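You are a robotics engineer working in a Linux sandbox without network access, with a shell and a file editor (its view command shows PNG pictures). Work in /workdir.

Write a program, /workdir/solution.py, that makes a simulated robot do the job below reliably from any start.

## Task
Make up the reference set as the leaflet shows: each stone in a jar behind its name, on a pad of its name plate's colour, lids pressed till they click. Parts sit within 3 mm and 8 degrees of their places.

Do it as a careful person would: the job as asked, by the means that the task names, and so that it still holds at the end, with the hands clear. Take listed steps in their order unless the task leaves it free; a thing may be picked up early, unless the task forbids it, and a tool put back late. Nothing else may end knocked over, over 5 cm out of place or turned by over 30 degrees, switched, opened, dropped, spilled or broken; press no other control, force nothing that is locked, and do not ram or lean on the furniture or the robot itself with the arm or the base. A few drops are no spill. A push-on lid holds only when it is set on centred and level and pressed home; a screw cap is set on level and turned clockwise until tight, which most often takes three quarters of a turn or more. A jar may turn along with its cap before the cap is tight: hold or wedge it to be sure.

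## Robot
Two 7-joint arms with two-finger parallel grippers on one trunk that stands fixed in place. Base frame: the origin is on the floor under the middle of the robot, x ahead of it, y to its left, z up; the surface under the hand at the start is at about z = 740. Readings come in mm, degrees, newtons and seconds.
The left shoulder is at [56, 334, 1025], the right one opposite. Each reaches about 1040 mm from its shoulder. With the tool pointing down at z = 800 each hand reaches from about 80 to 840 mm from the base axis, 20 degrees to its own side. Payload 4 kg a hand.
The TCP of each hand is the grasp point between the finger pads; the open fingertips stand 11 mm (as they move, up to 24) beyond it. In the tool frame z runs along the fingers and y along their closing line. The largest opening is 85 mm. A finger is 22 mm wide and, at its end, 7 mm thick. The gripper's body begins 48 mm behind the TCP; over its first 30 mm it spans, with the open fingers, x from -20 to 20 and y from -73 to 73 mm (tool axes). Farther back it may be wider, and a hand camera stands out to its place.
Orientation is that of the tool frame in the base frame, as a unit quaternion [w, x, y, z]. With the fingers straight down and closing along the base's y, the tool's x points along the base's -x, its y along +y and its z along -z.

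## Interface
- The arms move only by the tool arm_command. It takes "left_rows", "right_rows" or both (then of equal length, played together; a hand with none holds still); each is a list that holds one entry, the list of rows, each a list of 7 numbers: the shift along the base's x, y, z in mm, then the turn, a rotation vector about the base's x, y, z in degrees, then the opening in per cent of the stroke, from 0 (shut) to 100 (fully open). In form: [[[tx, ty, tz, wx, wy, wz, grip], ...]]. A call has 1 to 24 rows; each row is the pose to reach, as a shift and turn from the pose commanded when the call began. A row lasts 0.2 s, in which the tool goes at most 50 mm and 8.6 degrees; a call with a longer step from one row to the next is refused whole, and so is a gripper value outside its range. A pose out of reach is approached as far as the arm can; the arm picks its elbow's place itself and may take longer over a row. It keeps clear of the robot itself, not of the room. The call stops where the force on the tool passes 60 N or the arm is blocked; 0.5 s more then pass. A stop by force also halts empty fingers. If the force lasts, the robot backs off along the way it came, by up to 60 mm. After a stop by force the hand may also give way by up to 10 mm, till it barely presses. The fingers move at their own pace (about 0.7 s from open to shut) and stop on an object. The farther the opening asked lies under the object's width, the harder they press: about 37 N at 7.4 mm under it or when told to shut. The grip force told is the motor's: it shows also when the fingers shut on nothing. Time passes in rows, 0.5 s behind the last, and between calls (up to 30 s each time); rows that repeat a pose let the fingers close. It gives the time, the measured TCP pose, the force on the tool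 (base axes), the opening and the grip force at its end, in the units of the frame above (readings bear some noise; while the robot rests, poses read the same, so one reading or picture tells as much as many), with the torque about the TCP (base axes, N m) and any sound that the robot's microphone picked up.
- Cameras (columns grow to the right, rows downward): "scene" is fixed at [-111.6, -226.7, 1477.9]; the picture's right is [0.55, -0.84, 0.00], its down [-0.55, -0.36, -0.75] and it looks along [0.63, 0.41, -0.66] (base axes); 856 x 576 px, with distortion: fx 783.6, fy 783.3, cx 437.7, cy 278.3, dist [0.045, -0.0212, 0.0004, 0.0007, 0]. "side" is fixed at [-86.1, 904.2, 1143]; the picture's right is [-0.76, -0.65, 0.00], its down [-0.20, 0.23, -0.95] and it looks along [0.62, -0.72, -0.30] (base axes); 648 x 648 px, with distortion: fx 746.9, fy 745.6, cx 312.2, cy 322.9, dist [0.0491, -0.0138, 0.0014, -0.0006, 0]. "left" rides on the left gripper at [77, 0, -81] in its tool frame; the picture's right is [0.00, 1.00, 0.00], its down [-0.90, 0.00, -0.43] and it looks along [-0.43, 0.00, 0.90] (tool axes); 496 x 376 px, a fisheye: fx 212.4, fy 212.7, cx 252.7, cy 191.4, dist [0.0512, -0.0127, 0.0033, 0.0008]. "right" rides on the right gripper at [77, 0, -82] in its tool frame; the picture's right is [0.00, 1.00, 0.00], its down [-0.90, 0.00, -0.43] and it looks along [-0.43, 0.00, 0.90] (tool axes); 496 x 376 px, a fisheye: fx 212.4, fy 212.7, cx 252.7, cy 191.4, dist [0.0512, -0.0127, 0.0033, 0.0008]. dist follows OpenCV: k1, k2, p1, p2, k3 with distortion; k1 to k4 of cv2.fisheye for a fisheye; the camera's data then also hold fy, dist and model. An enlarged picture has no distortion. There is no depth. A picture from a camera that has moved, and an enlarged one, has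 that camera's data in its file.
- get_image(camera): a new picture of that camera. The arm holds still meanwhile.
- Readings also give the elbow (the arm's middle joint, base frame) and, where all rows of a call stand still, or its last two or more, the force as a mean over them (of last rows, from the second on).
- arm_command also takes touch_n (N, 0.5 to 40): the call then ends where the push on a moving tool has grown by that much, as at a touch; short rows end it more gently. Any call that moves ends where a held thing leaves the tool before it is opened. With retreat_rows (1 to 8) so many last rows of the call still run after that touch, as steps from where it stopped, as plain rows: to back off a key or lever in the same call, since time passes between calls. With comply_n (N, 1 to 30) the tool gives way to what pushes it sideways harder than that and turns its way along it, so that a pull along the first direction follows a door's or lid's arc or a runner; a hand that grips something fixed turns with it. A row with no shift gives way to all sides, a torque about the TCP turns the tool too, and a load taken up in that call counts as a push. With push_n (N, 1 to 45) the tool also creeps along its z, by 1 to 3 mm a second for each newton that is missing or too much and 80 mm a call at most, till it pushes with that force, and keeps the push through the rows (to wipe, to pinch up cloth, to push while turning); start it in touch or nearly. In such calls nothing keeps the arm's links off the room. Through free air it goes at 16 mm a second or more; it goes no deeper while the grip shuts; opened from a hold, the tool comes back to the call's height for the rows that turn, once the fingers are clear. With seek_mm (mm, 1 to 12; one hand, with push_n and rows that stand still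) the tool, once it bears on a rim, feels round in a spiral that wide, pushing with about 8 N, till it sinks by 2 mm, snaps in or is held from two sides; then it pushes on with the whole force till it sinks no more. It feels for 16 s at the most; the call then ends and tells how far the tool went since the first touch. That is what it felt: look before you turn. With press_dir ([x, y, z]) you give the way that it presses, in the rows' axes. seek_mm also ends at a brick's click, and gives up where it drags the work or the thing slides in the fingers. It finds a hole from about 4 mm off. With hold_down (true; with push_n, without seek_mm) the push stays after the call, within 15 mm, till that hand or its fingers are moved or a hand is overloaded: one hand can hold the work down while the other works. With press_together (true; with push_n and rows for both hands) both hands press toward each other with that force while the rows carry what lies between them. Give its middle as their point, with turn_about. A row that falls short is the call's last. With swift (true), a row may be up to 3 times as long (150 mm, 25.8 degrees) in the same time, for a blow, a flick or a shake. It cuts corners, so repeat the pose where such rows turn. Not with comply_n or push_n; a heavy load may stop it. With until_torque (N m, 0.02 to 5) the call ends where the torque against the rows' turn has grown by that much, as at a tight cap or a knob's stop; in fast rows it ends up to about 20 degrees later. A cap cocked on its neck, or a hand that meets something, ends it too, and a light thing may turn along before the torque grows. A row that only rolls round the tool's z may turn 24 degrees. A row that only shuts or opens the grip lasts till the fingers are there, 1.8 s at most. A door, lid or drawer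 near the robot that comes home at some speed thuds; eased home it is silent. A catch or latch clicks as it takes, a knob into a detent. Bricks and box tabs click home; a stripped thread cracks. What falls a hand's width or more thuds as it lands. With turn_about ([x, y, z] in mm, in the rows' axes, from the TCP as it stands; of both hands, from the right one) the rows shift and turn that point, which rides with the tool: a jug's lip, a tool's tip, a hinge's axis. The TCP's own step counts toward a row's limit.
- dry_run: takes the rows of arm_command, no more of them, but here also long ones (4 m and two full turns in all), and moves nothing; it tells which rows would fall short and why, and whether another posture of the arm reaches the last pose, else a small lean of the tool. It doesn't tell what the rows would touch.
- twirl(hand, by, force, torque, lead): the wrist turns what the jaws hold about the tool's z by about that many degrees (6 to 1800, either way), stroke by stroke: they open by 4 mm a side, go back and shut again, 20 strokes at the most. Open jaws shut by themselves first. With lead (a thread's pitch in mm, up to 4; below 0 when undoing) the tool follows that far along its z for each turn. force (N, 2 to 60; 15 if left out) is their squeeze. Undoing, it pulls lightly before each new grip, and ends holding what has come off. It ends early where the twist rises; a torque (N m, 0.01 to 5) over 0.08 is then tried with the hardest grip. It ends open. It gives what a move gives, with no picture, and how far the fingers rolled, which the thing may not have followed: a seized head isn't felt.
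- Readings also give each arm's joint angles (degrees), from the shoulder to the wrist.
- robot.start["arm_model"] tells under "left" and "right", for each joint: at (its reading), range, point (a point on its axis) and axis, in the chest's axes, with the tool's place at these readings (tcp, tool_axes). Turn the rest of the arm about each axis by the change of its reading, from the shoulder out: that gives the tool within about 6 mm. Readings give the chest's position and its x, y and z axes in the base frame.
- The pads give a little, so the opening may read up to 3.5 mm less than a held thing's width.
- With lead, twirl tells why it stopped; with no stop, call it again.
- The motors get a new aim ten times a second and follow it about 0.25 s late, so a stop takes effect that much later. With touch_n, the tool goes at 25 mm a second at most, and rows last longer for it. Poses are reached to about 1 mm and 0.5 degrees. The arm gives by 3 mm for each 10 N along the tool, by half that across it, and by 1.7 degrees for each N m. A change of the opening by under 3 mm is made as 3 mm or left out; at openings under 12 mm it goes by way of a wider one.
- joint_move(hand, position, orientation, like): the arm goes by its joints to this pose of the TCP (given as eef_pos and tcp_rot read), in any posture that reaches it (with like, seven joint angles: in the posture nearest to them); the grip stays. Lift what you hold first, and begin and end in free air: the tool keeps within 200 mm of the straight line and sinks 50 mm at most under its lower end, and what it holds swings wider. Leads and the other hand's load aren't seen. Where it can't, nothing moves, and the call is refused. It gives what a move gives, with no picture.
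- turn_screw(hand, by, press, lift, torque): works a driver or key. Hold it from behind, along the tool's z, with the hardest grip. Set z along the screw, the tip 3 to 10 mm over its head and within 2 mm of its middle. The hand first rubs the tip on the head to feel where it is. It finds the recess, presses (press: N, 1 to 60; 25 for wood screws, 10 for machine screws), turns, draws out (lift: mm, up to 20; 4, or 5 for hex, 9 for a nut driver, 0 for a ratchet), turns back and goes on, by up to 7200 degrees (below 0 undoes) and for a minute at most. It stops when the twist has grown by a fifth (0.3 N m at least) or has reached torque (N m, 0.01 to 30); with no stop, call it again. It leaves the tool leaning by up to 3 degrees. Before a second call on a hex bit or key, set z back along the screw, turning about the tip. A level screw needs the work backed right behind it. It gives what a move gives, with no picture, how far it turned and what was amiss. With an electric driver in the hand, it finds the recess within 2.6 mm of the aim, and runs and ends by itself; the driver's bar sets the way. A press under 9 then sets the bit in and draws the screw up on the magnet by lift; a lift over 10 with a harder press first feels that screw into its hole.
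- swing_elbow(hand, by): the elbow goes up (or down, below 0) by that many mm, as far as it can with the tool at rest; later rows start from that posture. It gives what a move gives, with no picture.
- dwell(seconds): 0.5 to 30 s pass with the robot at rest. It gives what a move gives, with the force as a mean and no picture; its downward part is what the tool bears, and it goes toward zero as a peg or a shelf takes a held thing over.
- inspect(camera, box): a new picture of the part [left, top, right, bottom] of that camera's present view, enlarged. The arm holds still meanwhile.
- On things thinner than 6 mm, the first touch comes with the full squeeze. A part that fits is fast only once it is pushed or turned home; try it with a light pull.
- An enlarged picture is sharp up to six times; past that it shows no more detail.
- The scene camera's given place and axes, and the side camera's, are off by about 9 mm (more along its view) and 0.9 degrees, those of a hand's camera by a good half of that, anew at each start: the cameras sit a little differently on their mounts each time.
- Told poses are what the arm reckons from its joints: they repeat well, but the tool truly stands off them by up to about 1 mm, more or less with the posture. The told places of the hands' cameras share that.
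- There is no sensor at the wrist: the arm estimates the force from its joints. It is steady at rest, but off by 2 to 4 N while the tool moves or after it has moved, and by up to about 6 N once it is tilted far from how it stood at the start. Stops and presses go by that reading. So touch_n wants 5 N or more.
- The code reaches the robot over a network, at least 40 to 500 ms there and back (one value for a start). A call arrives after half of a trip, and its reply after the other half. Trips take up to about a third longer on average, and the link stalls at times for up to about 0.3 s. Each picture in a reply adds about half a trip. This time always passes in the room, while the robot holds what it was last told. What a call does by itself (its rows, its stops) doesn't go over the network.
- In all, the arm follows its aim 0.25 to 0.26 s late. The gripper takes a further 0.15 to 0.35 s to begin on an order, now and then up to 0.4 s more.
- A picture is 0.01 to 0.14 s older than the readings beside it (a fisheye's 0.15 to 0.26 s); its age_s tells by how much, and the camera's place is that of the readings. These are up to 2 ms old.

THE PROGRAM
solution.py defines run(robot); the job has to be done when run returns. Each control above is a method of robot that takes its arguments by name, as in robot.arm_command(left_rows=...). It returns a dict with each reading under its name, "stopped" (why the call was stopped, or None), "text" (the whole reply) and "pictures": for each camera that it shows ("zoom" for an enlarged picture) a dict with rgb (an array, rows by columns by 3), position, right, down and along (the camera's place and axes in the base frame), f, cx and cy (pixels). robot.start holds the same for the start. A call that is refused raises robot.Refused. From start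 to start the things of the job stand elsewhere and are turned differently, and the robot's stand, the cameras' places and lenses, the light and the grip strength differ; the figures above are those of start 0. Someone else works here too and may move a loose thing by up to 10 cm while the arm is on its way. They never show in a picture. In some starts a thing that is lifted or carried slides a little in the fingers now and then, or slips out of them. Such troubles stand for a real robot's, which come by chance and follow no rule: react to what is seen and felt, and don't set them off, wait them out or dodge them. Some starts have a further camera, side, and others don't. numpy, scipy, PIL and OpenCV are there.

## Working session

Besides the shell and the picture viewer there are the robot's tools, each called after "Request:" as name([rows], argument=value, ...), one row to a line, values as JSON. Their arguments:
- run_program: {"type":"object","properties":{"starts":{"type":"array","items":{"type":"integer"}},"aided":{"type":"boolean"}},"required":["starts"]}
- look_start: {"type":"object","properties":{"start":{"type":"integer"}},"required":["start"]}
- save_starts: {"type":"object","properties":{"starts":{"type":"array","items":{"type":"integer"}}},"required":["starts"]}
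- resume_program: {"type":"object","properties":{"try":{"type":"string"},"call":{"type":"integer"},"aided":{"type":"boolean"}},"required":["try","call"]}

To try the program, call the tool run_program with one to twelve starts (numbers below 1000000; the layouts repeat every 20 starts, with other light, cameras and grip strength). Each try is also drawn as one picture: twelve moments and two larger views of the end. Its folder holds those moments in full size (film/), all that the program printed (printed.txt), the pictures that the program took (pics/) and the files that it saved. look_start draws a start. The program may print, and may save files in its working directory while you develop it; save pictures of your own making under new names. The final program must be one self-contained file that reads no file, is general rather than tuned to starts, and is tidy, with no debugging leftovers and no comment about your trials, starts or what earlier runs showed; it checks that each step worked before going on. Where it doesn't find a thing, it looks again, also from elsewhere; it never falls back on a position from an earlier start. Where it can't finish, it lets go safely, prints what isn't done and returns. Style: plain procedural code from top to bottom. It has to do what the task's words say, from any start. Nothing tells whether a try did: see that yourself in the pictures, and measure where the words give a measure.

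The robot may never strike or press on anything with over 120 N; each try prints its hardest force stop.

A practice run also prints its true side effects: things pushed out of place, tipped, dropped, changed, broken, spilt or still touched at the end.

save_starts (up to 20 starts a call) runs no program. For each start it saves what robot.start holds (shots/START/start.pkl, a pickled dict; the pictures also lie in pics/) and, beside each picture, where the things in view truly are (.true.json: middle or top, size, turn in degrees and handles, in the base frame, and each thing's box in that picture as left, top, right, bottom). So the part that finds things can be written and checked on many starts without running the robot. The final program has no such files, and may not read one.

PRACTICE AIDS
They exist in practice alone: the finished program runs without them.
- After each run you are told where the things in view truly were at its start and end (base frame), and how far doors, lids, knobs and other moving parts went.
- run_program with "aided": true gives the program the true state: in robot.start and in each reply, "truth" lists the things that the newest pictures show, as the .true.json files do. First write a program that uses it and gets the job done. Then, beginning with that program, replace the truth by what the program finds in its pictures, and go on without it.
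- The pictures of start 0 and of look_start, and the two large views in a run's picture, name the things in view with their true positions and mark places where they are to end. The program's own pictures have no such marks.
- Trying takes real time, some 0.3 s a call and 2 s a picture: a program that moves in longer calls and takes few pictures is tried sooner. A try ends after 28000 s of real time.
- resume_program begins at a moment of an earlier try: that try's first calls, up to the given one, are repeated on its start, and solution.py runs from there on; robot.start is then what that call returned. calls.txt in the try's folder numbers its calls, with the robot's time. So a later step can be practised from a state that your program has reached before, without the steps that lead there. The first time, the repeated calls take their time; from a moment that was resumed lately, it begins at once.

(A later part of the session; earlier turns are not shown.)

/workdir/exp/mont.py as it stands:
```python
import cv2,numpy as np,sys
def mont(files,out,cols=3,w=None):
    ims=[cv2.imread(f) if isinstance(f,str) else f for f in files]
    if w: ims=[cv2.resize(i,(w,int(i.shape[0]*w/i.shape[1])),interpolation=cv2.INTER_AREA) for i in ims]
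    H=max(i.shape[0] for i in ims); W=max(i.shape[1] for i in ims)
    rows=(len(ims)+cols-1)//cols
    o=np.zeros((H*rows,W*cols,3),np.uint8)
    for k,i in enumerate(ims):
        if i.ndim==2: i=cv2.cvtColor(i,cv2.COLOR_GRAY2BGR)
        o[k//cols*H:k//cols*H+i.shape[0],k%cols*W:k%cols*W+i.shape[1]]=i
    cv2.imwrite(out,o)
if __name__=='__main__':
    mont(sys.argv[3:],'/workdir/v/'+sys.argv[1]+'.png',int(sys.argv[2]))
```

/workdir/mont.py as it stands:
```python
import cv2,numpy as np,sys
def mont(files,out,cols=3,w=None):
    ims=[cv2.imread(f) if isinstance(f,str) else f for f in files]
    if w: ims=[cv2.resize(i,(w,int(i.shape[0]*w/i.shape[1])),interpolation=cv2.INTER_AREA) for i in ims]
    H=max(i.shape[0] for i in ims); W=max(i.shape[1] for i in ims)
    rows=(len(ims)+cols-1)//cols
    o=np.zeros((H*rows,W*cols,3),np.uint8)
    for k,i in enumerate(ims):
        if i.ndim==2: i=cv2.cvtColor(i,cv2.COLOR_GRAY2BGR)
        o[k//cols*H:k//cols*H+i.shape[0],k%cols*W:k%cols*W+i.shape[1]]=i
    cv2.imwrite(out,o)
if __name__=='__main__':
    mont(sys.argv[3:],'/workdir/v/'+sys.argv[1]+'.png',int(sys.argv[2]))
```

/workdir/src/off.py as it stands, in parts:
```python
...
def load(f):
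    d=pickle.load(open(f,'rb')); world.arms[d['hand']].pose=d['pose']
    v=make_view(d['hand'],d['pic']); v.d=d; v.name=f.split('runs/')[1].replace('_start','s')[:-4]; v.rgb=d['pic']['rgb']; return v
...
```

```bash
cd /workdir; cat src/aid_task.py; cat src/off.py; cat solution.py | head -150
```

```text
import pickle, time
np.set_printoptions(suppress=True,linewidth=300)
LOG=open('log.txt','w')
def log(*a): print(round(world.readings['time'],1),*a,file=LOG,flush=True)
NAMES={'jar':'gem jar','white pad':'jar pad','black pad':'jar pad','lid':'jar lid'}
def begin(robot):
    world.robot, world.readings = robot, dict(robot.start)
    world.arms={}
    for hand in HANDS:
        pose=measured_pose(hand,0); picture=robot.start['pictures'][hand]
        back=attitude(pose).inv()
        world.arms[hand]=SimpleNamespace(aim=pose.copy(),pose=pose,grip=100.,table=740.,lens=picture,
            eye=back.apply(picture['position']-pose[:3]),axes=back.apply([picture[k] for k in('right','down','along')]))
    world.holder=world.leaflet=None; world.parts=[]; world.layers=[0]*4; world.n=0; world.T={}
def look(hand,centre,radius,tag,**meta):
    arm=world.arms[hand]
    ring=np.array([np.r_[centre[:2]+radius*heading(a),arm.table+centre[2]+dz] for a in range(0,360,20) for dz in(-13,13)])
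    X=(attitude(arm.pose).inv().apply(ring-arm.pose[:3])-arm.eye)@arm.axes.T
    r=np.hypot(X[:,0],X[:,1])+1e-9; th=np.arctan2(r,X[:,2]); c=arm.lens; k=c['dist']
    td=th*(1+k[0]*th**2+k[1]*th**4+k[2]*th**6+k[3]*th**8)
    u=np.c_[c['cx']+c['f']*td*X[:,0]/r,c['cy']+c['fy']*td*X[:,1]/r]
    size=np.array(c['rgb'].shape[1::-1])
    lo=np.clip(u.min(0),0,size-32); hi=np.clip(u.max(0),lo+32,size)
    rep=world.robot.inspect(camera=hand,box=[int(v) for v in np.r_[lo,hi]])
    p=rep['pictures']['zoom']; world.n+=1
    pickle.dump(dict(pic=p,hand=hand,pose=arm.pose.copy(),gap=reading(hand,'finger_gap'),truth=rep.get('truth'),tag=tag,centre=centre,layers=list(world.layers),**meta),open(f'v{world.n:03d}_{tag}.pkl','wb'))
    world.truth=rep.get('truth') or []
    return p
def tr(kind,c,r=150):
    name=NAMES.get(kind,kind)
    L=[t for t in world.truth if name in t['name'] and distance(t['centre'],c)<r]
    return min(L,key=lambda t:np.linalg.norm(np.array(t['centre'])[:len(c)]-c)) if L else None
def ts(t): return None if t is None else (t['centre'],t['yaw'],t['tilt'])
def upd_holder():
    t=tr('holder',[0,0],1e4)
    if t is None: return False
    h=np.array([*t['centre'][:2],t['yaw']],float)
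    moved=world.holder is not None and distance(h,world.holder)>2.5
    if moved: log('HOLDER MOVED',world.holder,h)
    world.holder=h; return moved
def scan(hand,tag='scan'):
    arm=world.arms[hand]; h=height_of(hand)+81
    c=arm.pose[:2]+(0.13*h-77)*heading(arm.pose[3])
    return look(hand,np.r_[c,12],0.52*h,tag)
def colour_of(p,t):
    X=(np.array(t['centre'])-p['position'])@np.array([p['right'],p['down'],p['along']]).T
    u,v=int(p['cx']+p['f']*X[0]/X[2]),int(p['cy']+p['f']*X[1]/X[2])
    if not(5<u<490 and 5<v<490): return None
    return 'white pad' if p['rgb'][v-4:v+5,u-4:u+5].mean()>75 else 'black pad'
def note_parts(p,hand):
    upd_holder()
    arm=world.arms[hand]
    for t in world.truth:
        n=t['name']; c=np.array(t['centre'][:2],float)
        if 'holder' in n or t['centre'][2]>760: continue
        if distance(c,p['position'])>215: continue
        kind={'gem jar':'jar','jar lid':'lid'}.get(n) or (colour_of(p,t) if 'pad' in n else n.split()[0])
        if kind is None: continue
        world.parts=[q for q in world.parts if distance(q.place,c)>15]+[SimpleNamespace(kind=kind,place=c,yaw=t['yaw'],radius=KINDS[kind].length/2,top=KINDS[kind].height)]
def survey():
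    for hand,ys in (('right',(-250,-10)),('left',(480,230))):
        take_turn(hand)
        for x,y in ((470,ys[0]),(645,ys[0]),(645,ys[1]),(470,ys[1])):
            place=pulled_in(hand,np.array([x,y],float),HIGH)
            travel(hand,pose_at(hand,place,HIGH,easy_yaw(hand,place))); note_parts(scan(hand,'survey'),hand)
def guess_leaflet():
    pads=[p.place for p in world.parts if 'pad' in p.kind]
    world.leaflet=np.array([max(p[0] for p in pads)+35,np.mean([p[1] for p in pads])-60,0.])
def calibrate(hand):
    take_turn(hand); arm=world.arms[hand]
    az=azimuth(hand,world.holder)
    for turn,height in ((20,200),(20,110),(100,110),(100,200),(180,200),(180,110),(260,110),(260,200)):
        yaw=az+SIDE[hand]*turn
        place=pulled_in(hand,world.holder[:2]+(30 if height<150 else 0)*heading(yaw),height)
        while leaflet_room(hand_points(np.r_[place,height,yaw,0,0],85))<30: place=place-[10,0]
        travel(hand,pose_at(hand,place,height,yaw)); look(hand,np.r_[world.holder[:2],25],140,'cal'); upd_holder()
def txt(r): return [l[:130] for l in r['text'].split('\n') if not l.startswith(('left_','right_','chest','time','left joints','right joints'))]
def st(hand): return world.arms[hand].pose.round(1),reading(hand,'finger_gap'),reading(hand,'finger_force'),reading(hand,'ft_force')
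def job(kind,slot):
    K=KINDS[kind]
    c=[p for p in world.parts if p.kind==kind]
    if not c: log('none',kind); return False
    opts=[(distance(p.place,slot_place(slot))+(300 if h=='right' else 0),h,p) for p in c for h in HANDS if reaches(h,p.place) and reaches(h,slot_place(slot))]
    if not opts: log('unreachable',kind); return False
    _,hand,part=min(opts,key=lambda o:o[0]); take_turn(hand); arm=world.arms[hand]
    log('==',kind,slot,hand,part.place)
    gap=K.width+(14 if K.family!='stone' else 11); z=K.hold+tip_reach(K.width)
    def yaw_for(place,height,gap,yaw0,period,apart):
        return max(wrist_yaws(hand,place,yaw0,period),key=lambda y:yaw_room(hand,place,height,gap,y,apart))
    period=180 if K.length!=K.width else 10
    yaw=yaw_for(part.place,z,gap,part.yaw,period,part)
    arm.grip=100.
    travel(hand,pose_at(hand,pulled_in(hand,part.place,190),190,yaw)); p=scan(hand)
    t=tr(kind,part.place,120)
    if t is None or distance(t['centre'],part.place)>3 or t['tilt']>5 and t['tilt']<175:
        log('PART MOVED',ts(t)); world.parts=[q for q in world.parts if q is not part]; note_parts(p,hand); return None
    arm.grip=100*gap/STROKE
    travel(hand,pose_at(hand,part.place,90,yaw)); look(hand,np.r_[part.place,K.height/2],K.length/2+14,'close',kind=kind)
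    t=tr(kind,part.place,120)
    if t is None or distance(t['centre'],part.place)>3: log('PART MOVED 2',ts(t)); return None
    go(hand,pose_at(hand,part.place,K.height+8+tip_reach(gap),yaw))
    short=lower(hand,pose_at(hand,part.place,z,yaw))
    g=set_gap(hand,K.width-K.squeeze); log('grip',short.round(1),st(hand))
    world.parts=[q for q in world.parts if q is not part]
    top=max([25]+[KINDS[STEPS[l-1][s]].seat+KINDS[STEPS[l-1][s]].height for s,l in enumerate(world.layers) if l])
    carry=top+12+z
    def held(tag):
        look(hand,np.r_[arm.pose[:2],height_of(hand)-z+K.height/2],K.length/2+12,tag,kind=kind,slot=slot)
        t=tr(kind,arm.pose[:3]-[0,0,z-K.height/2],1000)
        if t: log(tag,'in hand',into_frame(np.array(t['centre'])-[0,0,arm.pose[2]-z+K.height/2],arm.pose[[0,1,3]]).round(1),'yaw',round(wrap(t['yaw']-arm.pose[3]),1),'tilt',t['tilt'],st(hand)[1:3])
        else: log(tag,'not seen')
    try:
        go(hand,at_height(hand,carry)); held('lifted')
        while True:
            s=slot_place(slot); yaw=yaw_for(s,K.seat+z,K.width+8,world.holder[2],period,slot)
            travel(hand,pose_at(hand,s,carry,yaw))
            look(hand,np.r_[s,25],95,'holder',kind=kind,slot=slot)
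            if not upd_holder(): break
        held('held')
    except Setback as e:
        log('SETBACK',e,st(hand),txt(world.readings)); upd(hand); return None
    s=slot_place(slot)
    entry={'jar':25,'pad':38,'stone':43,'lid':38}[K.family]
    go(hand,pose_at(hand,s,entry+4+z,yaw))
    end={'jar':K.seat+z-2,'pad':38+tip_reach(26)+1,'stone':42+tip_reach(K.width)-1.5,'lid':K.seat+z-1}[K.family]
    short=lower(hand,pose_at(hand,s,end,yaw)); log('lower short',short.round(1),'err',(arm.pose[:2]-s).round(1),st(hand),txt(world.readings))
    if short>5 and K.family in('jar','lid'):
        r=command(hand,[arm.aim]*2,push_n=8,seek_mm=3); log('seek',round(height_of(hand)-end,1),st(hand),txt(r))
    set_gap(hand,K.width+8); arm.grip=100*60/85
    if K.family!='lid': arm.grip=100*(K.width+8)/85
    if K.family=='lid':
        go(hand,at_height(hand,105)); look(hand,np.r_[s,K.seat+K.height/2],45,'resting',kind=kind,slot=slot); set_gap(hand,0)
        lower(hand,at_height(hand,56+24-2)); z0=height_of(hand)
        for f in (20,30,38,45):
            r=command(hand,[arm.aim]*5,push_n=f); log('press',f,round(z0-24.2,1),round(height_of(hand)-24.2,1),reading(hand,'ft_force'),[t for t in txt(r) if 'joints' not in t])
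            if 'snap' in r['text']: break
    go(hand,at_height(hand,120)); set_gap(hand,70)
    world.layers[slot]+=1
    look(hand,np.r_[s,K.seat+K.height/2],45,'done',kind=kind,slot=slot); t=tr(kind,np.r_[s,740+K.seat+K.height/2],1000)
    log('done',ts(t),t and into_frame(t['centre'],np.r_[s,world.holder[2]]).round(1),t and wrap(t['yaw']-world.holder[2],180))
    return True
def upd(hand):
    set_gap(hand,85); world.readings.update(world.robot.dwell(seconds=3))
    p=world.arms[hand].aim; travel(hand,pose_at(hand,pulled_in(hand,p,220),220,p[3])); q=scan(hand,'lost')
    log('after loss',[(t['name'],ts(t)) for t in world.truth if t['tilt']>1 or distance(t['centre'],p)<80]); note_parts(q,hand)
def run(robot):
    begin(robot); t0=time.time()
    survey(); guess_leaflet()
    for hand in ('right','left'): calibrate(hand)
    for step in STEPS:
        for slot,kind in enumerate(step):
            if world.layers[slot]!=STEPS.index(step): continue
            for k in range(3):
                try: r=job(kind,slot)
                except Setback as e:
                    log('SETBACK outer',e); r=None
                    for h in HANDS: set_gap(h,60); move(h,at_height(h,max(height_of(h),120)))
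                if r is not None: break
    log('end',world.layers,time.time()-t0); print(world.layers)
import glob,pickle,time,sys,os
for f in ('p1_head','p2_motion','p3_camera','p4_parts'):
    if os.path.exists(f'/workdir/src/{f}.py'): exec(compile(open(f'/workdir/src/{f}.py').read(),f,'exec'))
sys.path.insert(0,'/workdir')
from mont import mont
np.set_printoptions(suppress=True,linewidth=250,precision=2)
RUNS=sorted(glob.glob('/workdir/runs/009_*')+glob.glob('/workdir/runs/011_*'),key=lambda r:int(r.split('start')[1]))
def reset(run,cal=True):
    world.arms={h:SimpleNamespace(table=740.,mount=np.zeros(6),calibrated=False,pose=None,eye=np.array([0,-77*.9025+81*.4305,-77*.4305-81*.9025])) for h in HANDS}
    world.parts=[]; world.leaflet=None; world.holder=None; world.layers=[0]*4; world.green={}
    if cal and os.path.exists(run+'/cal.pkl'):
        m=pickle.load(open(run+'/cal.pkl','rb'))
        for h in HANDS: world.arms[h].mount=m[h]; world.arms[h].calibrated=True
        world.holder=m['holder']
def load(f):
    d=pickle.load(open(f,'rb')); world.arms[d['hand']].pose=d['pose']
    v=make_view(d['hand'],d['pic']); v.d=d; v.name=f.split('runs/')[1].replace('_start','s')[:-4]; v.rgb=d['pic']['rgb']; return v
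def views(run,tag): return (load(f) for f in sorted(glob.glob(f'{run}/v*_{tag}.pkl')))
NAMES={'jar':'gem jar','white pad':'jar pad','black pad':'jar pad','lid':'jar lid'}
def tr(v,kind,c=None):
    L=[t for t in v.d['truth'] if NAMES.get(kind,kind) in t['name']]
    if not L: return None
    if c is None: return L[0]
    return min(L,key=lambda t:np.linalg.norm((np.array(t['centre'])-[0,0,740])[:len(c)]-c))
def th(v):
    t=tr(v,'holder'); return None if t is None else np.r_[t['centre'][:2],t['yaw']]
def table_colour(run):
    for h in HANDS:
        C=[]
        for v in views(run,'survey'):
            if v.hand==h:
                g=level_grid(camera_of(v)[1][:2],200,4,0); C.append(sample(v.colour,project(v,g))[clear_of_hand(v,g)])
        world.arms[h].table_colour=np.median(np.vstack(C),0)
_reset=reset
def reset(run,cal=True):
    _reset(run,cal); table_colour(run)
world.arms={}
def run(robot):
    import numpy as np
    h='left'
    def pad(r):
        t=min([t for t in r['truth'] if 'pad' in t['name']],key=lambda t:abs(t['centre'][0]-632)+abs(t['centre'][1]-112)); return t['centre'],t['tilt']
    def c(gap,dz=0,n=1): return robot.arm_command(left_rows=[[[0,0,dz*(i+1)/n,0,0,0,gap/85*100] for i in range(n)]])
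    def s(r): return f"{r['left_finger_gap']}/{r['left_finger_force']}"
    for dz in (0,-6):
      c(46,dz)
      for gap in (30,28,26,24,21,17):
        o=[s(c(gap))]+[s(robot.dwell(seconds=.5)) for k in range(6)]
        r=c(gap,4); o+=['up',s(r),pad(r)]; r=c(gap,-4); o+=[s(r)]
        r=c(46); print(dz,gap,*o,pad(r))
```

```bash
cd /workdir; for f in t1 t6 t9 t11 t12 t13 t15 t16; do echo "## $f"; cat src/$f.py; done; cat cl.py; cat mont.py; ls runs; ls runs/011_start9 | head -80; ls shots | head -30
```

```text
## t1
from off import *
from multiprocessing import Pool
cv2.setNumThreads(1)
def job(run):
    reset(run,False); t0=time.time(); out=[]; L=[]
    V=list(views(run,'cal')); res={}
    world.holder=th(V[0])+[4,-5,.5]
    for hand in ('right','left'):
        t0=time.time(); W=[v for v in V if v.hand==hand]; ok=fit_mount(hand,W); res[hand]=world.arms[hand].mount; res['holder']=world.holder; res['holder_'+hand]=world.holder
        t1=time.time()-t0
        F=[fit_holder(v,world.holder,res[hand],(1.5,1)) for v in W]
        E=np.array([f.holder-world.holder for f in F])
        L.append(f'{run[-7:]} {hand} {ok} {world.arms[hand].mount} {world.holder-th(W[0])} spread {np.abs(E).max(0)} {"".join(str(f.plates) for f in F)} {t1:.1f}')
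    pickle.dump(res,open(run+'/cal.pkl','wb'))
    return '\n'.join(L)
with Pool(2) as p:
    for r in p.imap(job,RUNS): print(r)
## t6
from off import *
import re
from multiprocessing import Pool
cv2.setNumThreads(1)
R0={'jar':[(16.5,22),(16.5,5),(20,5),(20,16),(22.4,16),(20,0)],'lid':[(22.8,21.5),(20.4,8.5),(23,8.5),(20.4,21.3),(23,0)],'pad':[(16,21.5),(12.2,20.5),(13,22),(11.5,18),(16,0)]}
def job(run):
    reset(run); out=[]
    G=[np.array(eval(re.search(r'array\((\[.*?\])',l)[1])) for l in open(run+'/log.txt') if ' grip ' in l and re.search(r'array\((\[.*?\])',l)]
    for f in sorted(glob.glob(run+'/v*.pkl')):
        tag=f[:-4].split('_')[-1]
        if tag not in('close','lifted','held','done','resting'): continue
        v=load(f); K=KINDS[v.d['kind']]; fam=K.family
        if fam=='stone': continue
        b=0 if tag=='close' else K.seat if tag in('done','resting') else v.pose[2]-740-K.hold-tip_reach(K.width)
        t=tr(v,v.d['kind'],np.r_[v.d['centre'][:2],b+K.height/2])
        there=t is not None and np.linalg.norm(np.array(t['centre'])-[*v.d['centre'][:2],740+b+K.height/2])<5
        c,s=fit_rings(v,R0[fam],v.d['centre'],b,6,.3)
        o=dict(hand=v.hand,name=v.name,fam=fam,tag=tag,there=there,s=s,kind=v.d['kind'])
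        if tag=='close':
            o['other']=max(fit_rings(v,R0[k],v.d['centre'],b,6,.3)[1] for k in R0 if k!=fam)
            g=[g for g in G if distance(g,c)<4]; pred=into_frame(c,g[0][[0,1,3]]) if g else None
            if there: o['e']=c-t['centre'][:2]
        if tag in('lifted','held') and pred is not None: o['e']=into_frame(c,v.pose[[0,1,3]])-pred; o['raw']=into_frame(c,v.pose[[0,1,3]]); o['pred']=pred
        if tag in('done','resting'):
            h=fit_holder(v,th(v),world.arms[v.hand].mount,(3,1.5,1)); o['plates']=h.plates
            o['e']=into_frame(c-from_frame([SLOT_X[v.d['slot']],POCKET_Y],h.holder),[0,0,v.pose[3]])
        cam=camera_of(v)[1]; S=[]
        for dz in np.arange(-4,5,2.):
            cc=c+(cam[:2]-c)*dz/(cam[2]-b-15); S.append(fit_rings(v,R0[fam],cc,b+dz,.9,.3)[1])
        p=np.polyfit(np.arange(-4,5,2.),S,2); o['dz']=-p[1]/2/p[0]
        out.append(o)
    return out
with Pool(2) as p: O=sum(p.map(job,RUNS),[])
pickle.dump(O,open('/tmp/O.pkl','wb'))
for fam in R0:
    for tag in('close','lifted','held','resting','done'):
        A=[o for o in O if o['fam']==fam and o['tag']==tag and o['there']]; B=[o for o in O if o['fam']==fam and o['tag']==tag and not o['there']]
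        if not A: continue
        E=np.array([o['e'] for o in A if 'e' in o]); S=np.array([o['s'] for o in A]); Z=np.array([o['dz'] for o in A])
        print(fam,tag,len(A),'e',E.mean(0),E.std(0),np.abs(E).max(0),'s',np.percentile(S,[0,50]),'other',round(max(o.get('other',0) for o in A),2),'dz',np.percentile(Z,[5,50,95]),'absent',np.array([o['s'] for o in B])[:12])
## t9
from off import *
import off
D=[]
for run in RUNS:
    reset(run)
    for tag in('close','done','lifted','held'):
        for v in views(run,tag):
            K=KINDS[v.d['kind']]
            if K.family!='stone': continue
            b=0 if tag=='close' else K.seat if tag=='done' else v.pose[2]-740-K.hold-tip_reach(K.width)
            t=tr(v,v.d['kind'])
            if t is None or np.linalg.norm(np.array(t['centre'])-[*v.d['centre'][:2],740+b+K.height/2])>4: continue
            D.append((tag,v,K,b,t,SimpleNamespace(**vars(world.arms[v.hand]))))
for d in D: d[1].rgb=d[1].rgb
pickle.dump(D,open('/tmp/stones.pkl','wb'))
R={}
for tag,v,K,b,t,arm in D:
    world.arms[v.hand]=arm
    f,m=fit_stone(v,K,v.d['centre'],b)
    if f is None: print('none',v.name); continue
    R.setdefault((tag,v.d['kind']),[]).append([*into_frame(f[:2]-t['centre'][:2],[0,0,v.pose[3]]),wrap(f[2]-t['yaw'],180),m])
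for k in sorted(R):
    A=np.array(R[k]); print(k,len(A),A.mean(0),A.std(0),np.abs(A).max(0))
## t11
from off import *
import off
D=pickle.load(open('/tmp/stones.pkl','rb'))
def ev(tags,**kw):
    vars(off).update(kw); R={}
    for tag,v,K,b,t,arm in D:
        if tag not in tags or v.d['kind']=='lapis': continue
        world.arms[v.hand]=arm
        f,m=fit_stone(v,K,v.d['centre'],b)
        if f is None: continue
        R.setdefault((tag,v.d['kind']),[]).append([into_frame(f[:2]-t['centre'][:2],[0,0,v.pose[3]])[0],wrap(f[2]-t['yaw'],180),m])
    print(kw,*[f'{k[0][:2]}-{k[1][:3]} x{np.mean(R[k],0)[0]:.1f} yaw{np.sqrt(np.mean(np.square(R[k]),0))[1]:.1f} m{np.mean(R[k],0)[2]:.2f} |' for k in sorted(R)])
for F in (0,2,1):
  for FS in (.05,.15): ev(('close','done','lifted'),FEAT=F,FS=FS)
## t12
from off import *
from multiprocessing import Pool
cv2.setNumThreads(1)
def job(run):
    reset(run); out=[]
    if 'find_leaflet' in globals(): world.leaflet=find_leaflet(list(views(run,'survey')))
    for v in list(views(run,'survey'))+list(views(run,'scan')):
        if th(v) is not None: world.holder=th(v)
        T=[t for t in v.d['truth'] if 'holder' not in t['name'] and t['centre'][2]<755]
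        F=find_parts(v); used=set()
        for t in T:
            c=np.array([*t['centre'][:2],10.]); m=[k for k,f in enumerate(F) if distance(f.place,c)<12]; used|=set(m)
            if not plain_view(v,np.array([c+[a,b,0] for a in(-6,6) for b in(-6,6)])).all(): continue
            out.append((t['name'],v.name,c,[F[k] for k in m]))
        out+=[('extra',v.name,f.place,[f]) for k,f in enumerate(F) if k not in used]
    return out
t0=time.time()
with Pool(2) as p: O=sum(p.map(job,RUNS),[])
pickle.dump(O,open('/tmp/O.pkl','wb')); print(time.time()-t0)
## t13
from off import *
from collections import Counter
O=pickle.load(open('/tmp/O.pkl','rb'))
P=lambda a:np.percentile(a,[0,2,50,98,100])
np.set_printoptions(precision=3)
for n in sorted({o[0] for o in O}):
    A=[o for o in O if o[0]==n]; print('##',n,len(A),'missed',[o[1] for o in A if not o[3]][:5],Counter(tuple(f.kind for f in o[3]) for o in A),'err',P([distance(o[3][0].place,o[2]) for o in A if o[3]]))
    for k in {o[3][0].kind for o in A if o[3]}:
        D=np.array([o[3][0].dbg for o in A if o[3] and o[3][0].kind==k]); print('  ',k,*[np.percentile(d,[0,2,50,100]) for d in D.T])
## t15
from off import *
ims=[]
for run in RUNS:
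    reset(run); V=list(views(run,'survey')); a=find_leaflet(V); d=world.dbg2; 
    for h in HANDS: world.arms[h].mount=np.zeros(6)
    b=find_leaflet(V); print(run[-7:],np.array(d),np.array(world.dbg2))
    ims.append((np.dstack(world.dbg)*200).astype(np.uint8)[::-1,::-1].copy())
mont(ims,'../v/a.png',6,301)
## t16
from off import *
from collections import Counter
C=Counter(); E=[]; T=[]
for run in RUNS:
    reset(run); m=pickle.load(open(run+'/cal.pkl','rb'))
    for v in views(run,'holder'):
        h0=m['holder_'+v.hand]
        if distance(th(v),h0)>3: continue
        f=fit_holder(v,h0+[2,-2,.5],world.arms[v.hand].mount,(4,2,1)); C[f.plates]+=1
        s=[SLOT_X[v.d['slot']],POCKET_Y]; e=from_frame(s,f.holder)-from_frame(s,h0); E.append([*e,f.holder[2]-h0[2]])
        if f.plates<2 or np.abs(e).max()>1.2: print(v.name,f.plates,e,v.d['slot'],wrap(v.pose[3]-h0[2]).round(),np.bincount(f.match.groups))
    v=next(views(run,'cal')); g=from_frame(level_grid((0,30),10,1,25),world.holder); T.append(np.median(sample(tint_of(v),project(v,g)).reshape(-1,2),0))
print(C,np.std(E,0),np.abs(E).max(0),np.min(T,0),np.max(T,0))
import sys,re
for f in sys.argv[1:]:
    t=open(f).read(); t=re.sub(r'\n +',' ',t); t=re.sub(r'"left joints[^\]]*\]", ?|"right joints[^\]]*\]", ?','',t); t=re.sub(r'array\(\[[^\]]*\]\), ','',t)
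    t=re.sub(r"the force on the tool changed by as much[^\"]*",'touch',t); t=re.sub(r'\(\w+ hand\)','',t)
    print('#####',f); print(t)
import cv2,numpy as np,sys
def mont(files,out,cols=3,w=None):
    ims=[cv2.imread(f) if isinstance(f,str) else f for f in files]
    if w: ims=[cv2.resize(i,(w,int(i.shape[0]*w/i.shape[1])),interpolation=cv2.INTER_AREA) for i in ims]
    H=max(i.shape[0] for i in ims); W=max(i.shape[1] for i in ims)
    rows=(len(ims)+cols-1)//cols
    o=np.zeros((H*rows,W*cols,3),np.uint8)
    for k,i in enumerate(ims):
        if i.ndim==2: i=cv2.cvtColor(i,cv2.COLOR_GRAY2BGR)
        o[k//cols*H:k//cols*H+i.shape[0],k%cols*W:k%cols*W+i.shape[1]]=i
    cv2.imwrite(out,o)
if __name__=='__main__':
    mont(sys.argv[3:],'/workdir/v/'+sys.argv[1]+'.png',int(sys.argv[2]))
002_start0
003_start0
004_start0
005_start0
006_start1
006_start18
006_start3
006_start9
007_start0
008_start1
008_start2
009_start1
009_start2
009_start4
009_start5
010_start2
011_start10
011_start11
011_start12
011_start13
011_start14
011_start16
011_start18
011_start3
011_start6
011_start7
011_start8
011_start9
012_start9
cal.pkl
calls.txt
film
film.png
log.txt
pics
printed.txt
solution.py
v001_survey.pkl
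v002_survey.pkl
v003_survey.pkl
v004_survey.pkl
v005_survey.pkl
v006_survey.pkl
v007_survey.pkl
v008_survey.pkl
v009_cal.pkl
v010_cal.pkl
v011_cal.pkl
v012_cal.pkl
v013_cal.pkl
v014_cal.pkl
v015_cal.pkl
v016_cal.pkl
v017_cal.pkl
v018_cal.pkl
v019_cal.pkl
v020_cal.pkl
v021_cal.pkl
v022_cal.pkl
v023_cal.pkl
v024_cal.pkl
v025_scan.pkl
v026_close.pkl
v027_lifted.pkl
v028_holder.pkl
v029_held.pkl
v030_done.pkl
v031_scan.pkl
v032_close.pkl
v033_lifted.pkl
v034_holder.pkl
v035_held.pkl
v036_done.pkl
v037_scan.pkl
v038_close.pkl
v039_lifted.pkl
v040_holder.pkl
v041_held.pkl
v042_done.pkl
v043_scan.pkl
v044_close.pkl
v045_lifted.pkl
v046_holder.pkl
v047_held.pkl
v048_done.pkl
v049_scan.pkl
v050_close.pkl
v051_lifted.pkl
v052_holder.pkl
v053_held.pkl
v054_done.pkl
v055_scan.pkl
v056_close.pkl
v057_lifted.pkl
v058_holder.pkl
v059_held.pkl
v060_done.pkl
v061_scan.pkl
v062_close.pkl
v063_lifted.pkl
v064_holder.pkl
v065_held.pkl
v066_done.pkl
v067_scan.pkl
v068_close.pkl
v069_lost.pkl
v070_scan.pkl
v071_close.pkl
v072_lifted.pkl
0
1
10
11
12
13
14
15
16
17
18
19
2
3
4
5
6
7
8
9
```

View /workdir/start0/pics/000_scene.png

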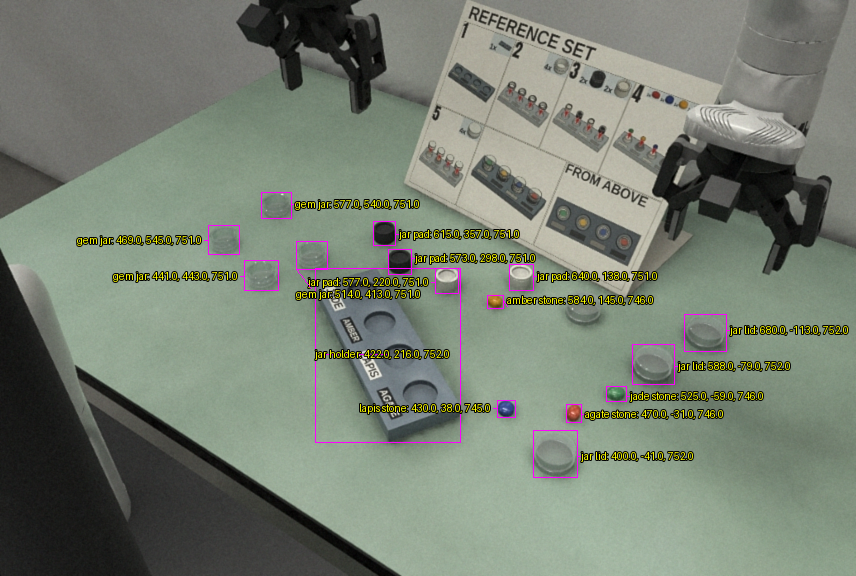

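```bash
cd /workdir; grep -h -A1 -E "SETBACK|MOVED" runs/009_*/log.txt runs/011_*/log.txt | cut -c1-260 | grep -v "^--" | grep -v "==" | head -50; echo; for f in runs/009_*/log.txt runs/011_*/log.txt; do python3 - "$f" <<'E'
import sys,re
L=open(sys.argv[1]).read().split('\n'); k=None; o=[]
for l in L:
    if ' == ' in l: k=l.split()[2]
    if ' done ' in l and k in('jade','amber','agate','lapis'): o.append(k[:2]+' '+l.split(')')[-1].strip())
print(sys.argv[1][5:-8],o)
E
done
```

```text
514.7 SETBACK outer the right hand did not get through: out of reach
541.1 SETBACK outer the right hand did not get through: out of reach
547.8 none lid
569.2 SETBACK outer the right hand did not get through: out of reach
599.5 SETBACK outer the right hand did not get through: out of reach
606.7 none lid
539.2 SETBACK outer the right hand did not get through: out of reach
544.9 none lid
332.3 PART MOVED 2 ([649.0, 228.0, 751.0], -91.0, 0)
334.7 PART MOVED ([649.0, 228.0, 751.0], -91.0, 0)
324.8 PART MOVED 2 ([688.0, 208.0, 751.0], 97.0, 0)
327.2 PART MOVED ([688.0, 208.0, 751.0], 97.0, 0)
96.0 PART MOVED 2 ([288.0, 400.0, 751.0], -108.0, 0)
97.8 PART MOVED ([288.0, 400.0, 751.0], -108.0, 0)
320.6 PART MOVED 2 ([669.0, 167.0, 751.0], -48.0, 0)
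323.0 PART MOVED ([669.0, 167.0, 751.0], -48.0, 0)
209.1 SETBACK the left hand was stopped: stopped in row 4 (left hand): the held thing left the tool; the commanded pose is now the measured one (array([623.8,  47.3, 825. ,  27.9,   0.1,   0. ]), 27.5, 0.0, [0.4, -0.3, 0.8]) ['stopped in row 4 (left hand): the
216.5 after loss [('jar pad', ([634.0, 23.0, 756.0], -155.0, 90)), ('jar pad', ([627.0, 103.0, 751.0], -88.0, 0))]
219.5 PART MOVED ([634.0, 23.0, 756.0], -155.0, 90)
219.5 PART MOVED ([634.0, 23.0, 756.0], -155.0, 90)
277.4 SETBACK the left hand was stopped: stopped in row 4 (left hand): the held thing left the tool; the commanded pose is now the measured one (array([621.2, 240.9, 830. ,  11.9,   0. ,  -0.1]), 23.5, 0.0, [-0.6, -0.3, 0.0]) ['stopped in row 4 (left hand): th
284.8 after loss [('jar pad', ([621.0, 241.0, 751.0], -93.0, 0)), ('jar pad', ([634.0, 23.0, 756.0], -155.0, 90))]
271.7 SETBACK the left hand was stopped: stopped in row 3 (left hand): the held thing left the tool; the commanded pose is now the measured one (array([632.8, 209.8, 827.3,   6. ,   0. ,  -0.1]), 24.4, 0.1, [-0.7, -1.5, 0.0]) ['stopped in row 3 (left hand): th
279.1 after loss [('jar pad', ([633.0, 210.0, 751.0], -85.0, 0))]

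009_start1 ['ja [-2.00e-01  1.00e-01  7.84e+02] 1.0', 'am [-7.00e-01 -4.00e-01  7.84e+02] -1.0', 'la [ 8.00e-01 -3.00e-01  7.83e+02] -16.0', 'ag [-1.00e+00 -2.00e-01  7.84e+02] 1.0']
009_start2 ['ja [6.00e-01 6.00e-01 7.84e+02] -1.0', 'am [-2.00e-01  9.00e-01  7.84e+02] 0.0', 'la [0.00e+00 2.00e-01 7.83e+02] 74.0', 'ag [-7.00e-01  5.00e-01  7.84e+02] 0.0']
009_start4 ['ja [ 6.00e-01 -6.00e-01  7.84e+02] -11.0', 'am [-7.00e-01 -2.00e-01  7.84e+02] 0.0', 'la [ 1.00e-01 -2.00e-01  7.83e+02] -74.0', 'ag [ 8.00e-01 -2.00e-01  7.84e+02] 0.0']
009_start5 ['ja [-8.00e-01 -2.00e-01  7.84e+02] 0.0', 'am [-1.00e-01 -2.00e-01  7.84e+02] 0.0', 'la [-3.00e-01 -4.00e-01  7.83e+02] -26.0', 'ag [-8.00e-01  4.00e-01  7.84e+02] 1.0']
011_start10 ['ja [  0.3  -0.4 784. ] 0.0', 'am [ -0.8   0.4 784. ] -1.0', 'la [ -1.2  -0.9 779. ] 61.0', 'ag [  0.7  -0.5 784. ] 0.0']
011_start11 ['ja [  0.6   1.  784. ] 0.0', 'am [  0.7   0.5 784. ] 0.0', 'la [ -0.2   0.4 783. ] -25.0', 'ag [-74.1 244.8 746. ] 67.0']
011_start12 ['ja [ -0.3  -0.4 784. ] 0.0', 'am [  0.8  -0.4 784. ] 0.0', 'la [  0.6   0.1 783. ] 15.0', 'ag [ -0.6   0.3 784. ] -1.0']
011_start13 ['ja [  0.4   0.5 784. ] 0.0', 'am [  0.2   0.3 784. ] -1.0', 'la [ -0.  -0. 783.] 61.0', 'ag [  0.7  -0.5 784. ] 0.0']
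011_start14 ['ja [  0.8   0.1 784. ] 0.0', 'am [  0.7   0.5 784. ] 0.0', 'la [ -0.4   0.8 783. ] -5.0', 'ag [ -0.3   0.3 784. ] 1.0']
011_start16 ['ja [ -0.5   1.  784. ] -1.0', 'am [  0.7   1.3 784. ] 0.0', 'la [  0.8   0.7 783. ] -19.0', 'ag [ -0.1   0.1 784. ] 1.0']
011_start18 ['ja [  0.4  -0.2 784. ] 0.0', 'am [ -1.3   0.5 784. ] 1.0', 'la [  0.1   0.5 783. ] 46.0', 'ag [  0.5   0.5 784. ] 0.0']
011_start3 ['ja [ -1.   0. 784.] 1.0', 'am [  1.  -0. 784.] 0.0', 'la [ -1.   1. 765.] 38.0', 'ag [ -1.   0. 784.] 0.0']
011_start6 ['ja [  0.5  -0.4 784. ] 0.0', 'am [ -0.2   0.9 784. ] -1.0', 'la [  1.    0.1 783. ] 16.0', 'ag [  0.3   0.4 784. ] -1.0']
011_start7 ['ja [ -0.7  -0.3 784. ] 0.0', 'am [  0.2   0.3 784. ] 1.0', 'la [ -0.  -0. 783.] -16.0', 'ag [ -0.1   0.7 784. ] 0.0']
011_start8 ['am [  0.2  -0.7 784. ] 0.0', 'la [ -0.    0.2 783. ] 75.0', 'ag [ -0.6  -0.3 784. ] 1.0']
011_start9 ['ja [ -2.2   1.5 766. ] 2.0', 'am [ -0.1  -0.2 784. ] 0.0', 'la [ -0.3  -0.4 783. ] 75.0', 'ag [  0.2   0.6 784. ] -1.0']
```

```bash
cd /workdir; python3 - <<'E'
import json,glob
from collections import Counter
C=Counter()
for f in glob.glob('shots/*/pics/*scene.true.json')+glob.glob('shots/*/*scene.true.json'):
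    d=json.load(open(f)); d=d if isinstance(d,list) else d.get('things',d)
    for t in d: C[(t['name'],t.get('tilt'),t['centre'][2])]+=1
for k in sorted(C,key=str): print(k,C[k])
print(d[0])
E
python3 cl.py runs/011_start9/log.txt | sed -n '1,14p;60,70p' | cut -c1-330; tail -5 runs/011_start9/calls.txt
```

```text
('agate stone', 0, 746.0) 20
('amber stone', 0, 746.0) 20
('gem jar', 0, 751.0) 80
('jade stone', 0, 746.0) 20
('jar holder', 0, 752.0) 20
('jar lid', 0, 752.0) 60
('jar pad', 0, 751.0) 80
('lapis stone', 0, 745.0) 20
{'name': 'jar holder', 'centre': [494.0, 128.0, 752.0], 'size': [270.0, 90.0, 25.0], 'yaw': 159.0, 'tilt': 0, 'foot_top_z': [740.0, 765.0], 'box': [300, 291, 518, 443]}
##### runs/011_start9/log.txt
90.0 == jar 0 left [464. 269.]
101.2 grip 0.2 (44.8, 34.3, [0.9, -3.0, -0.6])
102.3 lifted in hand [ 0.   0.  -0.9] yaw 40.2 tilt 0 (44.8, 34.1)
104.2 held in hand [-0.2  0.2 -0.7] yaw 40.1 tilt 0 (44.8, 34.0)
107.8 lower short 2.4 err [ 0.6 -0.2] (44.8, 33.8, [-0.1, -1.0, 2.2]) []
114.0 done ([523.0, 159.0, 767.0], -93.0, 0) [ -0.   1. 767.] 10.0
114.0 == jar 1 left [583. 272.]
124.8 grip 0.0 (44.8, 34.7, [0.4, -0.8, -0.4])
126.1 lifted in hand [-0.1  0.6  0.1] yaw 30.0 tilt 0 (44.8, 34.0)
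128.3 held in hand [ 0.7  0.5 -0.3] yaw 29.9 tilt 0 (44.8, 33.9)
131.7 lower short 2.4 err [ 0.1 -0. ] (44.8, 33.4, [-0.7, 0.2, 2.6]) []
137.8 done ([507.0, 95.0, 767.0], -102.0, 0) [ -0.1  -0.2 767. ] 1.0
137.8 == jar 2 left [506. 352.]
325.4 == amber 1 left [ 459. -115.]
336.7 grip -0.2 (18.8, 20.6, [0.3, -1.5, -1.7])
338.1 lifted in hand [0.2 0.2 0.1] yaw -179.9 tilt 0 (18.8, 20.2)
340.4 held in hand [-0.1 -0.   0. ] yaw 179.9 tilt 0 (18.8, 20.4)
343.4 lower short 0.6 err [-0.2 -0.1] (18.8, 20.4, [0.1, -2.1, 0.7]) []
348.3 done ([507.0, 95.0, 784.0], -103.0, 0) [ -0.1  -0.2 784. ] 0.0
348.3 == lapis 2 left [ 542. -112.]
359.2 grip -0.2 (19.6, 20.7, [-0.9, -0.9, 1.3])
360.6 lifted in hand [ 0.5  0.3 -0.3] yaw -100.0 tilt 0 (19.6, 20.7)
362.5 held in hand [ 0.7  0.4 -0.5] yaw -100.0 tilt 1 (19.6, 19.8)
366.1 lower short 0.4 err [ 0.1 -0.5] (19.6, 17.9, [0.1, 0.4, -0.4]) []
383 497.1 s arm_command
384 498.5 s arm_command
385 499.7 s arm_command
386 501.7 s arm_command
387 501.8 s inspect
```

```bash
cd /workdir; python3 cl.py runs/011_start10/log.txt | grep -A6 -E "== (white pad 2|lapis)" | cut -c1-230; python3 cl.py runs/011_start3/log.txt | grep -A6 -E "== (white pad 2)" | cut -c1-230;  python3 cl.py runs/009_start4/log.txt | grep -A6 -E "== (jade)" | cut -c1-230; for f in runs/009_*/log.txt runs/011_*/log.txt; do python3 cl.py $f | grep -A6 -E "== .* pad" | grep " done" | sed 's/.*done (\[[^,]*,[^,]*, \([0-9]*\).0\], [^,]*, \([0-9]*\)).*/\1-\2/' | tr '\n' ' '; echo; done
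```

```text
254.0 == white pad 2 left [602.   5.]
266.2 grip 0.0 (26.0, 5.1, [-0.7, 0.1, 2.8])
267.7 lifted in hand [ 0.   0.  -1.1] yaw 121.0 tilt 0 (26.0, 4.4)
270.5 held in hand [ 0.2 -0.5 -0.9] yaw 121.1 tilt 0 (26.0, 5.2)
274.5 lower short -0.0 err [-0.2  0.2] (26.0, 4.3, [-0.5, -0.4, 1.0]) []
279.3 done ([468.0, 219.0, 767.0], 133.0, 0) [ -0.  -0. 767.] -56.0
279.3 == black pad 3 left [638. 144.]
--
358.6 == lapis 2 left [612. -48.]
371.1 grip 0.3 (20.0, 18.1, [0.4, -0.9, 0.9])
372.6 lifted in hand [-0.1  0.1  0.2] yaw -59.8 tilt 0 (20.0, 18.4)
375.6 held in hand [-0.   0.9 -0.3] yaw -58.9 tilt 0 (20.0, 18.3)
379.4 lower short 0.2 err [ 0.5 -0.1] (20.0, 18.5, [-0.2, -0.5, 1.3]) []
384.4 done ([467.0, 218.0, 779.0], 70.0, 0) [ -1.2  -0.9 779. ] 61.0
384.4 == agate 3 left [468. -89.]
252.8 == white pad 2 left [725. 149.]
264.1 grip -0.4 (24.4, 0.1, [0.0, 1.0, 1.5])
265.6 lifted in hand [-21.  -78.4 -54.8] yaw -94.1 tilt 0 (24.4, 0.1)
267.6 held in hand [  0.2  66.7 -34.2] yaw -38.0 tilt 0 (24.4, 0.1)
271.5 lower short 0.5 err [0.4 0. ] (24.4, 0.0, [0.7, 1.6, 0.7]) []
276.2 done ([640.0, 243.0, 771.0], -38.0, 0) [-67.   0. 771.] 52.0
276.2 == black pad 3 left [709. 405.]
363.2 == jade 0 left [638. -80.]
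378.0 grip 0.3 (16.7, 17.2, [-1.3, 1.0, 1.1])
379.7 lifted in hand [-0.3 -0.   0.2] yaw -180.0 tilt 0 (16.7, 17.1)
383.7 held in hand [-0.  -0.5 -0.1] yaw 172.0 tilt 0 (16.7, 17.3)
389.1 lower short 0.2 err [0.2 0.4] (16.7, 14.7, [-2.3, 0.8, 3.8]) ["left joints allow a turn about the tool's z of: [100.0, -360.0]"]
394.8 done ([362.0, 179.0, 784.0], -178.0, 0) [ 6.00e-01 -6.00e-01  7.84e+02] -11.0
394.8 == amber 1 left [508.  52.]
771-0 771-0 771-0 771-0 
771-0 771-0 771-0 771-0 
771-0 771-0 771-0 771-0 
771-0 771-0 771-0 771-0 
771-0 771-0 767-0 771-0 
771-0 771-0 771-0 771-0 
771-0 771-0 771-0 771-0 
771-0 771-0 771-0 771-0 
771-0 771-0 771-0 771-0 
771-0 771-0 771-0 771-0 
771-0 771-0 771-0 771-0 
771-0 771-0 771-0 771-0 
771-0 771-0 771-0 771-0 
771-0 771-0 771-0 771-0 
771-0 771-0 771-0 
751-0 771-0 771-0 771-0 
```

```bash
cd /workdir; python3 - <<'E'
import pickle,glob
for f in sorted(glob.glob('runs/011_start10/v*_done.pkl')):
    d=pickle.load(open(f,'rb'))
    print(f[-13:],d['kind'],d['slot'],[(t['name'],t['centre'],t['tilt'],t['yaw']) for t in d['truth'] if abs(t['centre'][0]-468)+abs(t['centre'][1]-219)<8])
E
ls runs/011_start10 | grep -E "v0(5[5-9]|6[0-9])"; cat runs/011_start10/printed.txt
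```

```text
v030_done.pkl jar 0 []
v036_done.pkl jar 1 []
v042_done.pkl jar 2 []
v048_done.pkl jar 3 []
v054_done.pkl white pad 0 []
v060_done.pkl black pad 1 []
v066_done.pkl white pad 2 [('jar pad', [468.0, 219.0, 767.0], 0, 133.0)]
v072_done.pkl black pad 3 [('jar pad', [468.0, 219.0, 767.0], 0, 133.0)]
v078_done.pkl jade 0 [('jar pad', [468.0, 219.0, 767.0], 0, 133.0)]
v084_done.pkl amber 1 [('jar pad', [468.0, 219.0, 767.0], 0, 133.0)]
v090_done.pkl lapis 2 [('jar pad', [468.0, 219.0, 767.0], 0, 133.0), ('lapis stone', [467.0, 218.0, 779.0], 0, 70.0)]
v096_done.pkl agate 3 [('jar pad', [468.0, 219.0, 767.0], 0, 133.0), ('lapis stone', [467.0, 218.0, 779.0], 0, 70.0)]
v103_done.pkl lid 0 [('jar pad', [468.0, 219.0, 767.0], 0, 133.0), ('lapis stone', [467.0, 218.0, 779.0], 0, 70.0)]
v110_done.pkl lid 1 [('jar pad', [468.0, 219.0, 767.0], 0, 133.0), ('lapis stone', [467.0, 218.0, 779.0], 0, 70.0)]
v117_done.pkl lid 2 [('jar pad', [468.0, 219.0, 767.0], 0, 133.0), ('lapis stone', [468.0, 218.0, 779.0], 0, 70.0), ('jar lid', [468.0, 221.0, 777.0], 0, -112.0)]
v055_scan.pkl
v056_close.pkl
v057_lifted.pkl
v058_holder.pkl
v059_held.pkl
v060_done.pkl
v061_scan.pkl
v062_close.pkl
v063_lifted.pkl
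v064_holder.pkl
v065_held.pkl
v066_done.pkl
v067_scan.pkl
v068_close.pkl
v069_lifted.pkl
[4, 4, 4, 3]
```

```bash
cd /workdir; df -h . | tail -1; du -sh runs; ls runs/011_start9/pics | wc -l; ls runs/011_start9/pics | head -8; ls runs/011_start9/v*.pkl | wc -l; python3 cl.py runs/011_start9/log.txt | grep -E "press|seek" | cut -c1-250 | head; for f in runs/011_*/log.txt; do python3 cl.py $f | grep -E "seek" | cut -c1-350; done; python3 -c "
import pickle
d=pickle.load(open('runs/011_start9/v026_close.pkl','rb'));print({k:(v if k!='rgb' else v.shape) for k,v in d['pic'].items()})"
```

```text
/dev/vda        252G  4.6G   77G   6% /
2.3G	runs
248
000_left.json
000_left.png
000_right.json
000_right.png
000_scene.json
000_scene.png
000_side.json
000_side.png
120
424.1 press 20 55.6 54.1 [-4.0, -1.7, 19.5] ['heard: snap']
463.6 press 20 57.1 55.2 [-5.5, -7.3, 19.6] ['heard: snap']
497.1 press 20 56.8 55.1 [-1.6, -4.4, 19.6] ['heard: snap']
136.4 seek 6.7 (44.9, 24.6, [0.4, 0.8, -0.9]) ['the left tool went since the first touch: [-3.1, -0.1, -1.2]', 'stopped in row 2 : it sank and bears again, or is held from two sides; the commanded pose is now the measured one']
563.4 seek 3.3 (46.1, 27.8, [0.4, 0.8, 0.9]) ['the right tool went since the first touch: [-1.7, -2.9, 0.7]', 'stopped in row 2 : it sank and bears again, or is held from two sides; the commanded pose is now the measured one']
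{'position': array([519.7, 322.3, 910. ]), 'right': array([ 6.92e-01, -7.22e-01,  5.00e-04]), 'down': array([-0.6506, -0.6234,  0.4338]), 'along': array([-0.3128, -0.3005, -0.9011]), 'f': 1102.5, 'cx': 243.3, 'cy': 250.1, 'age_s': 0.234, 'rgb': (496, 496, 3)}
```

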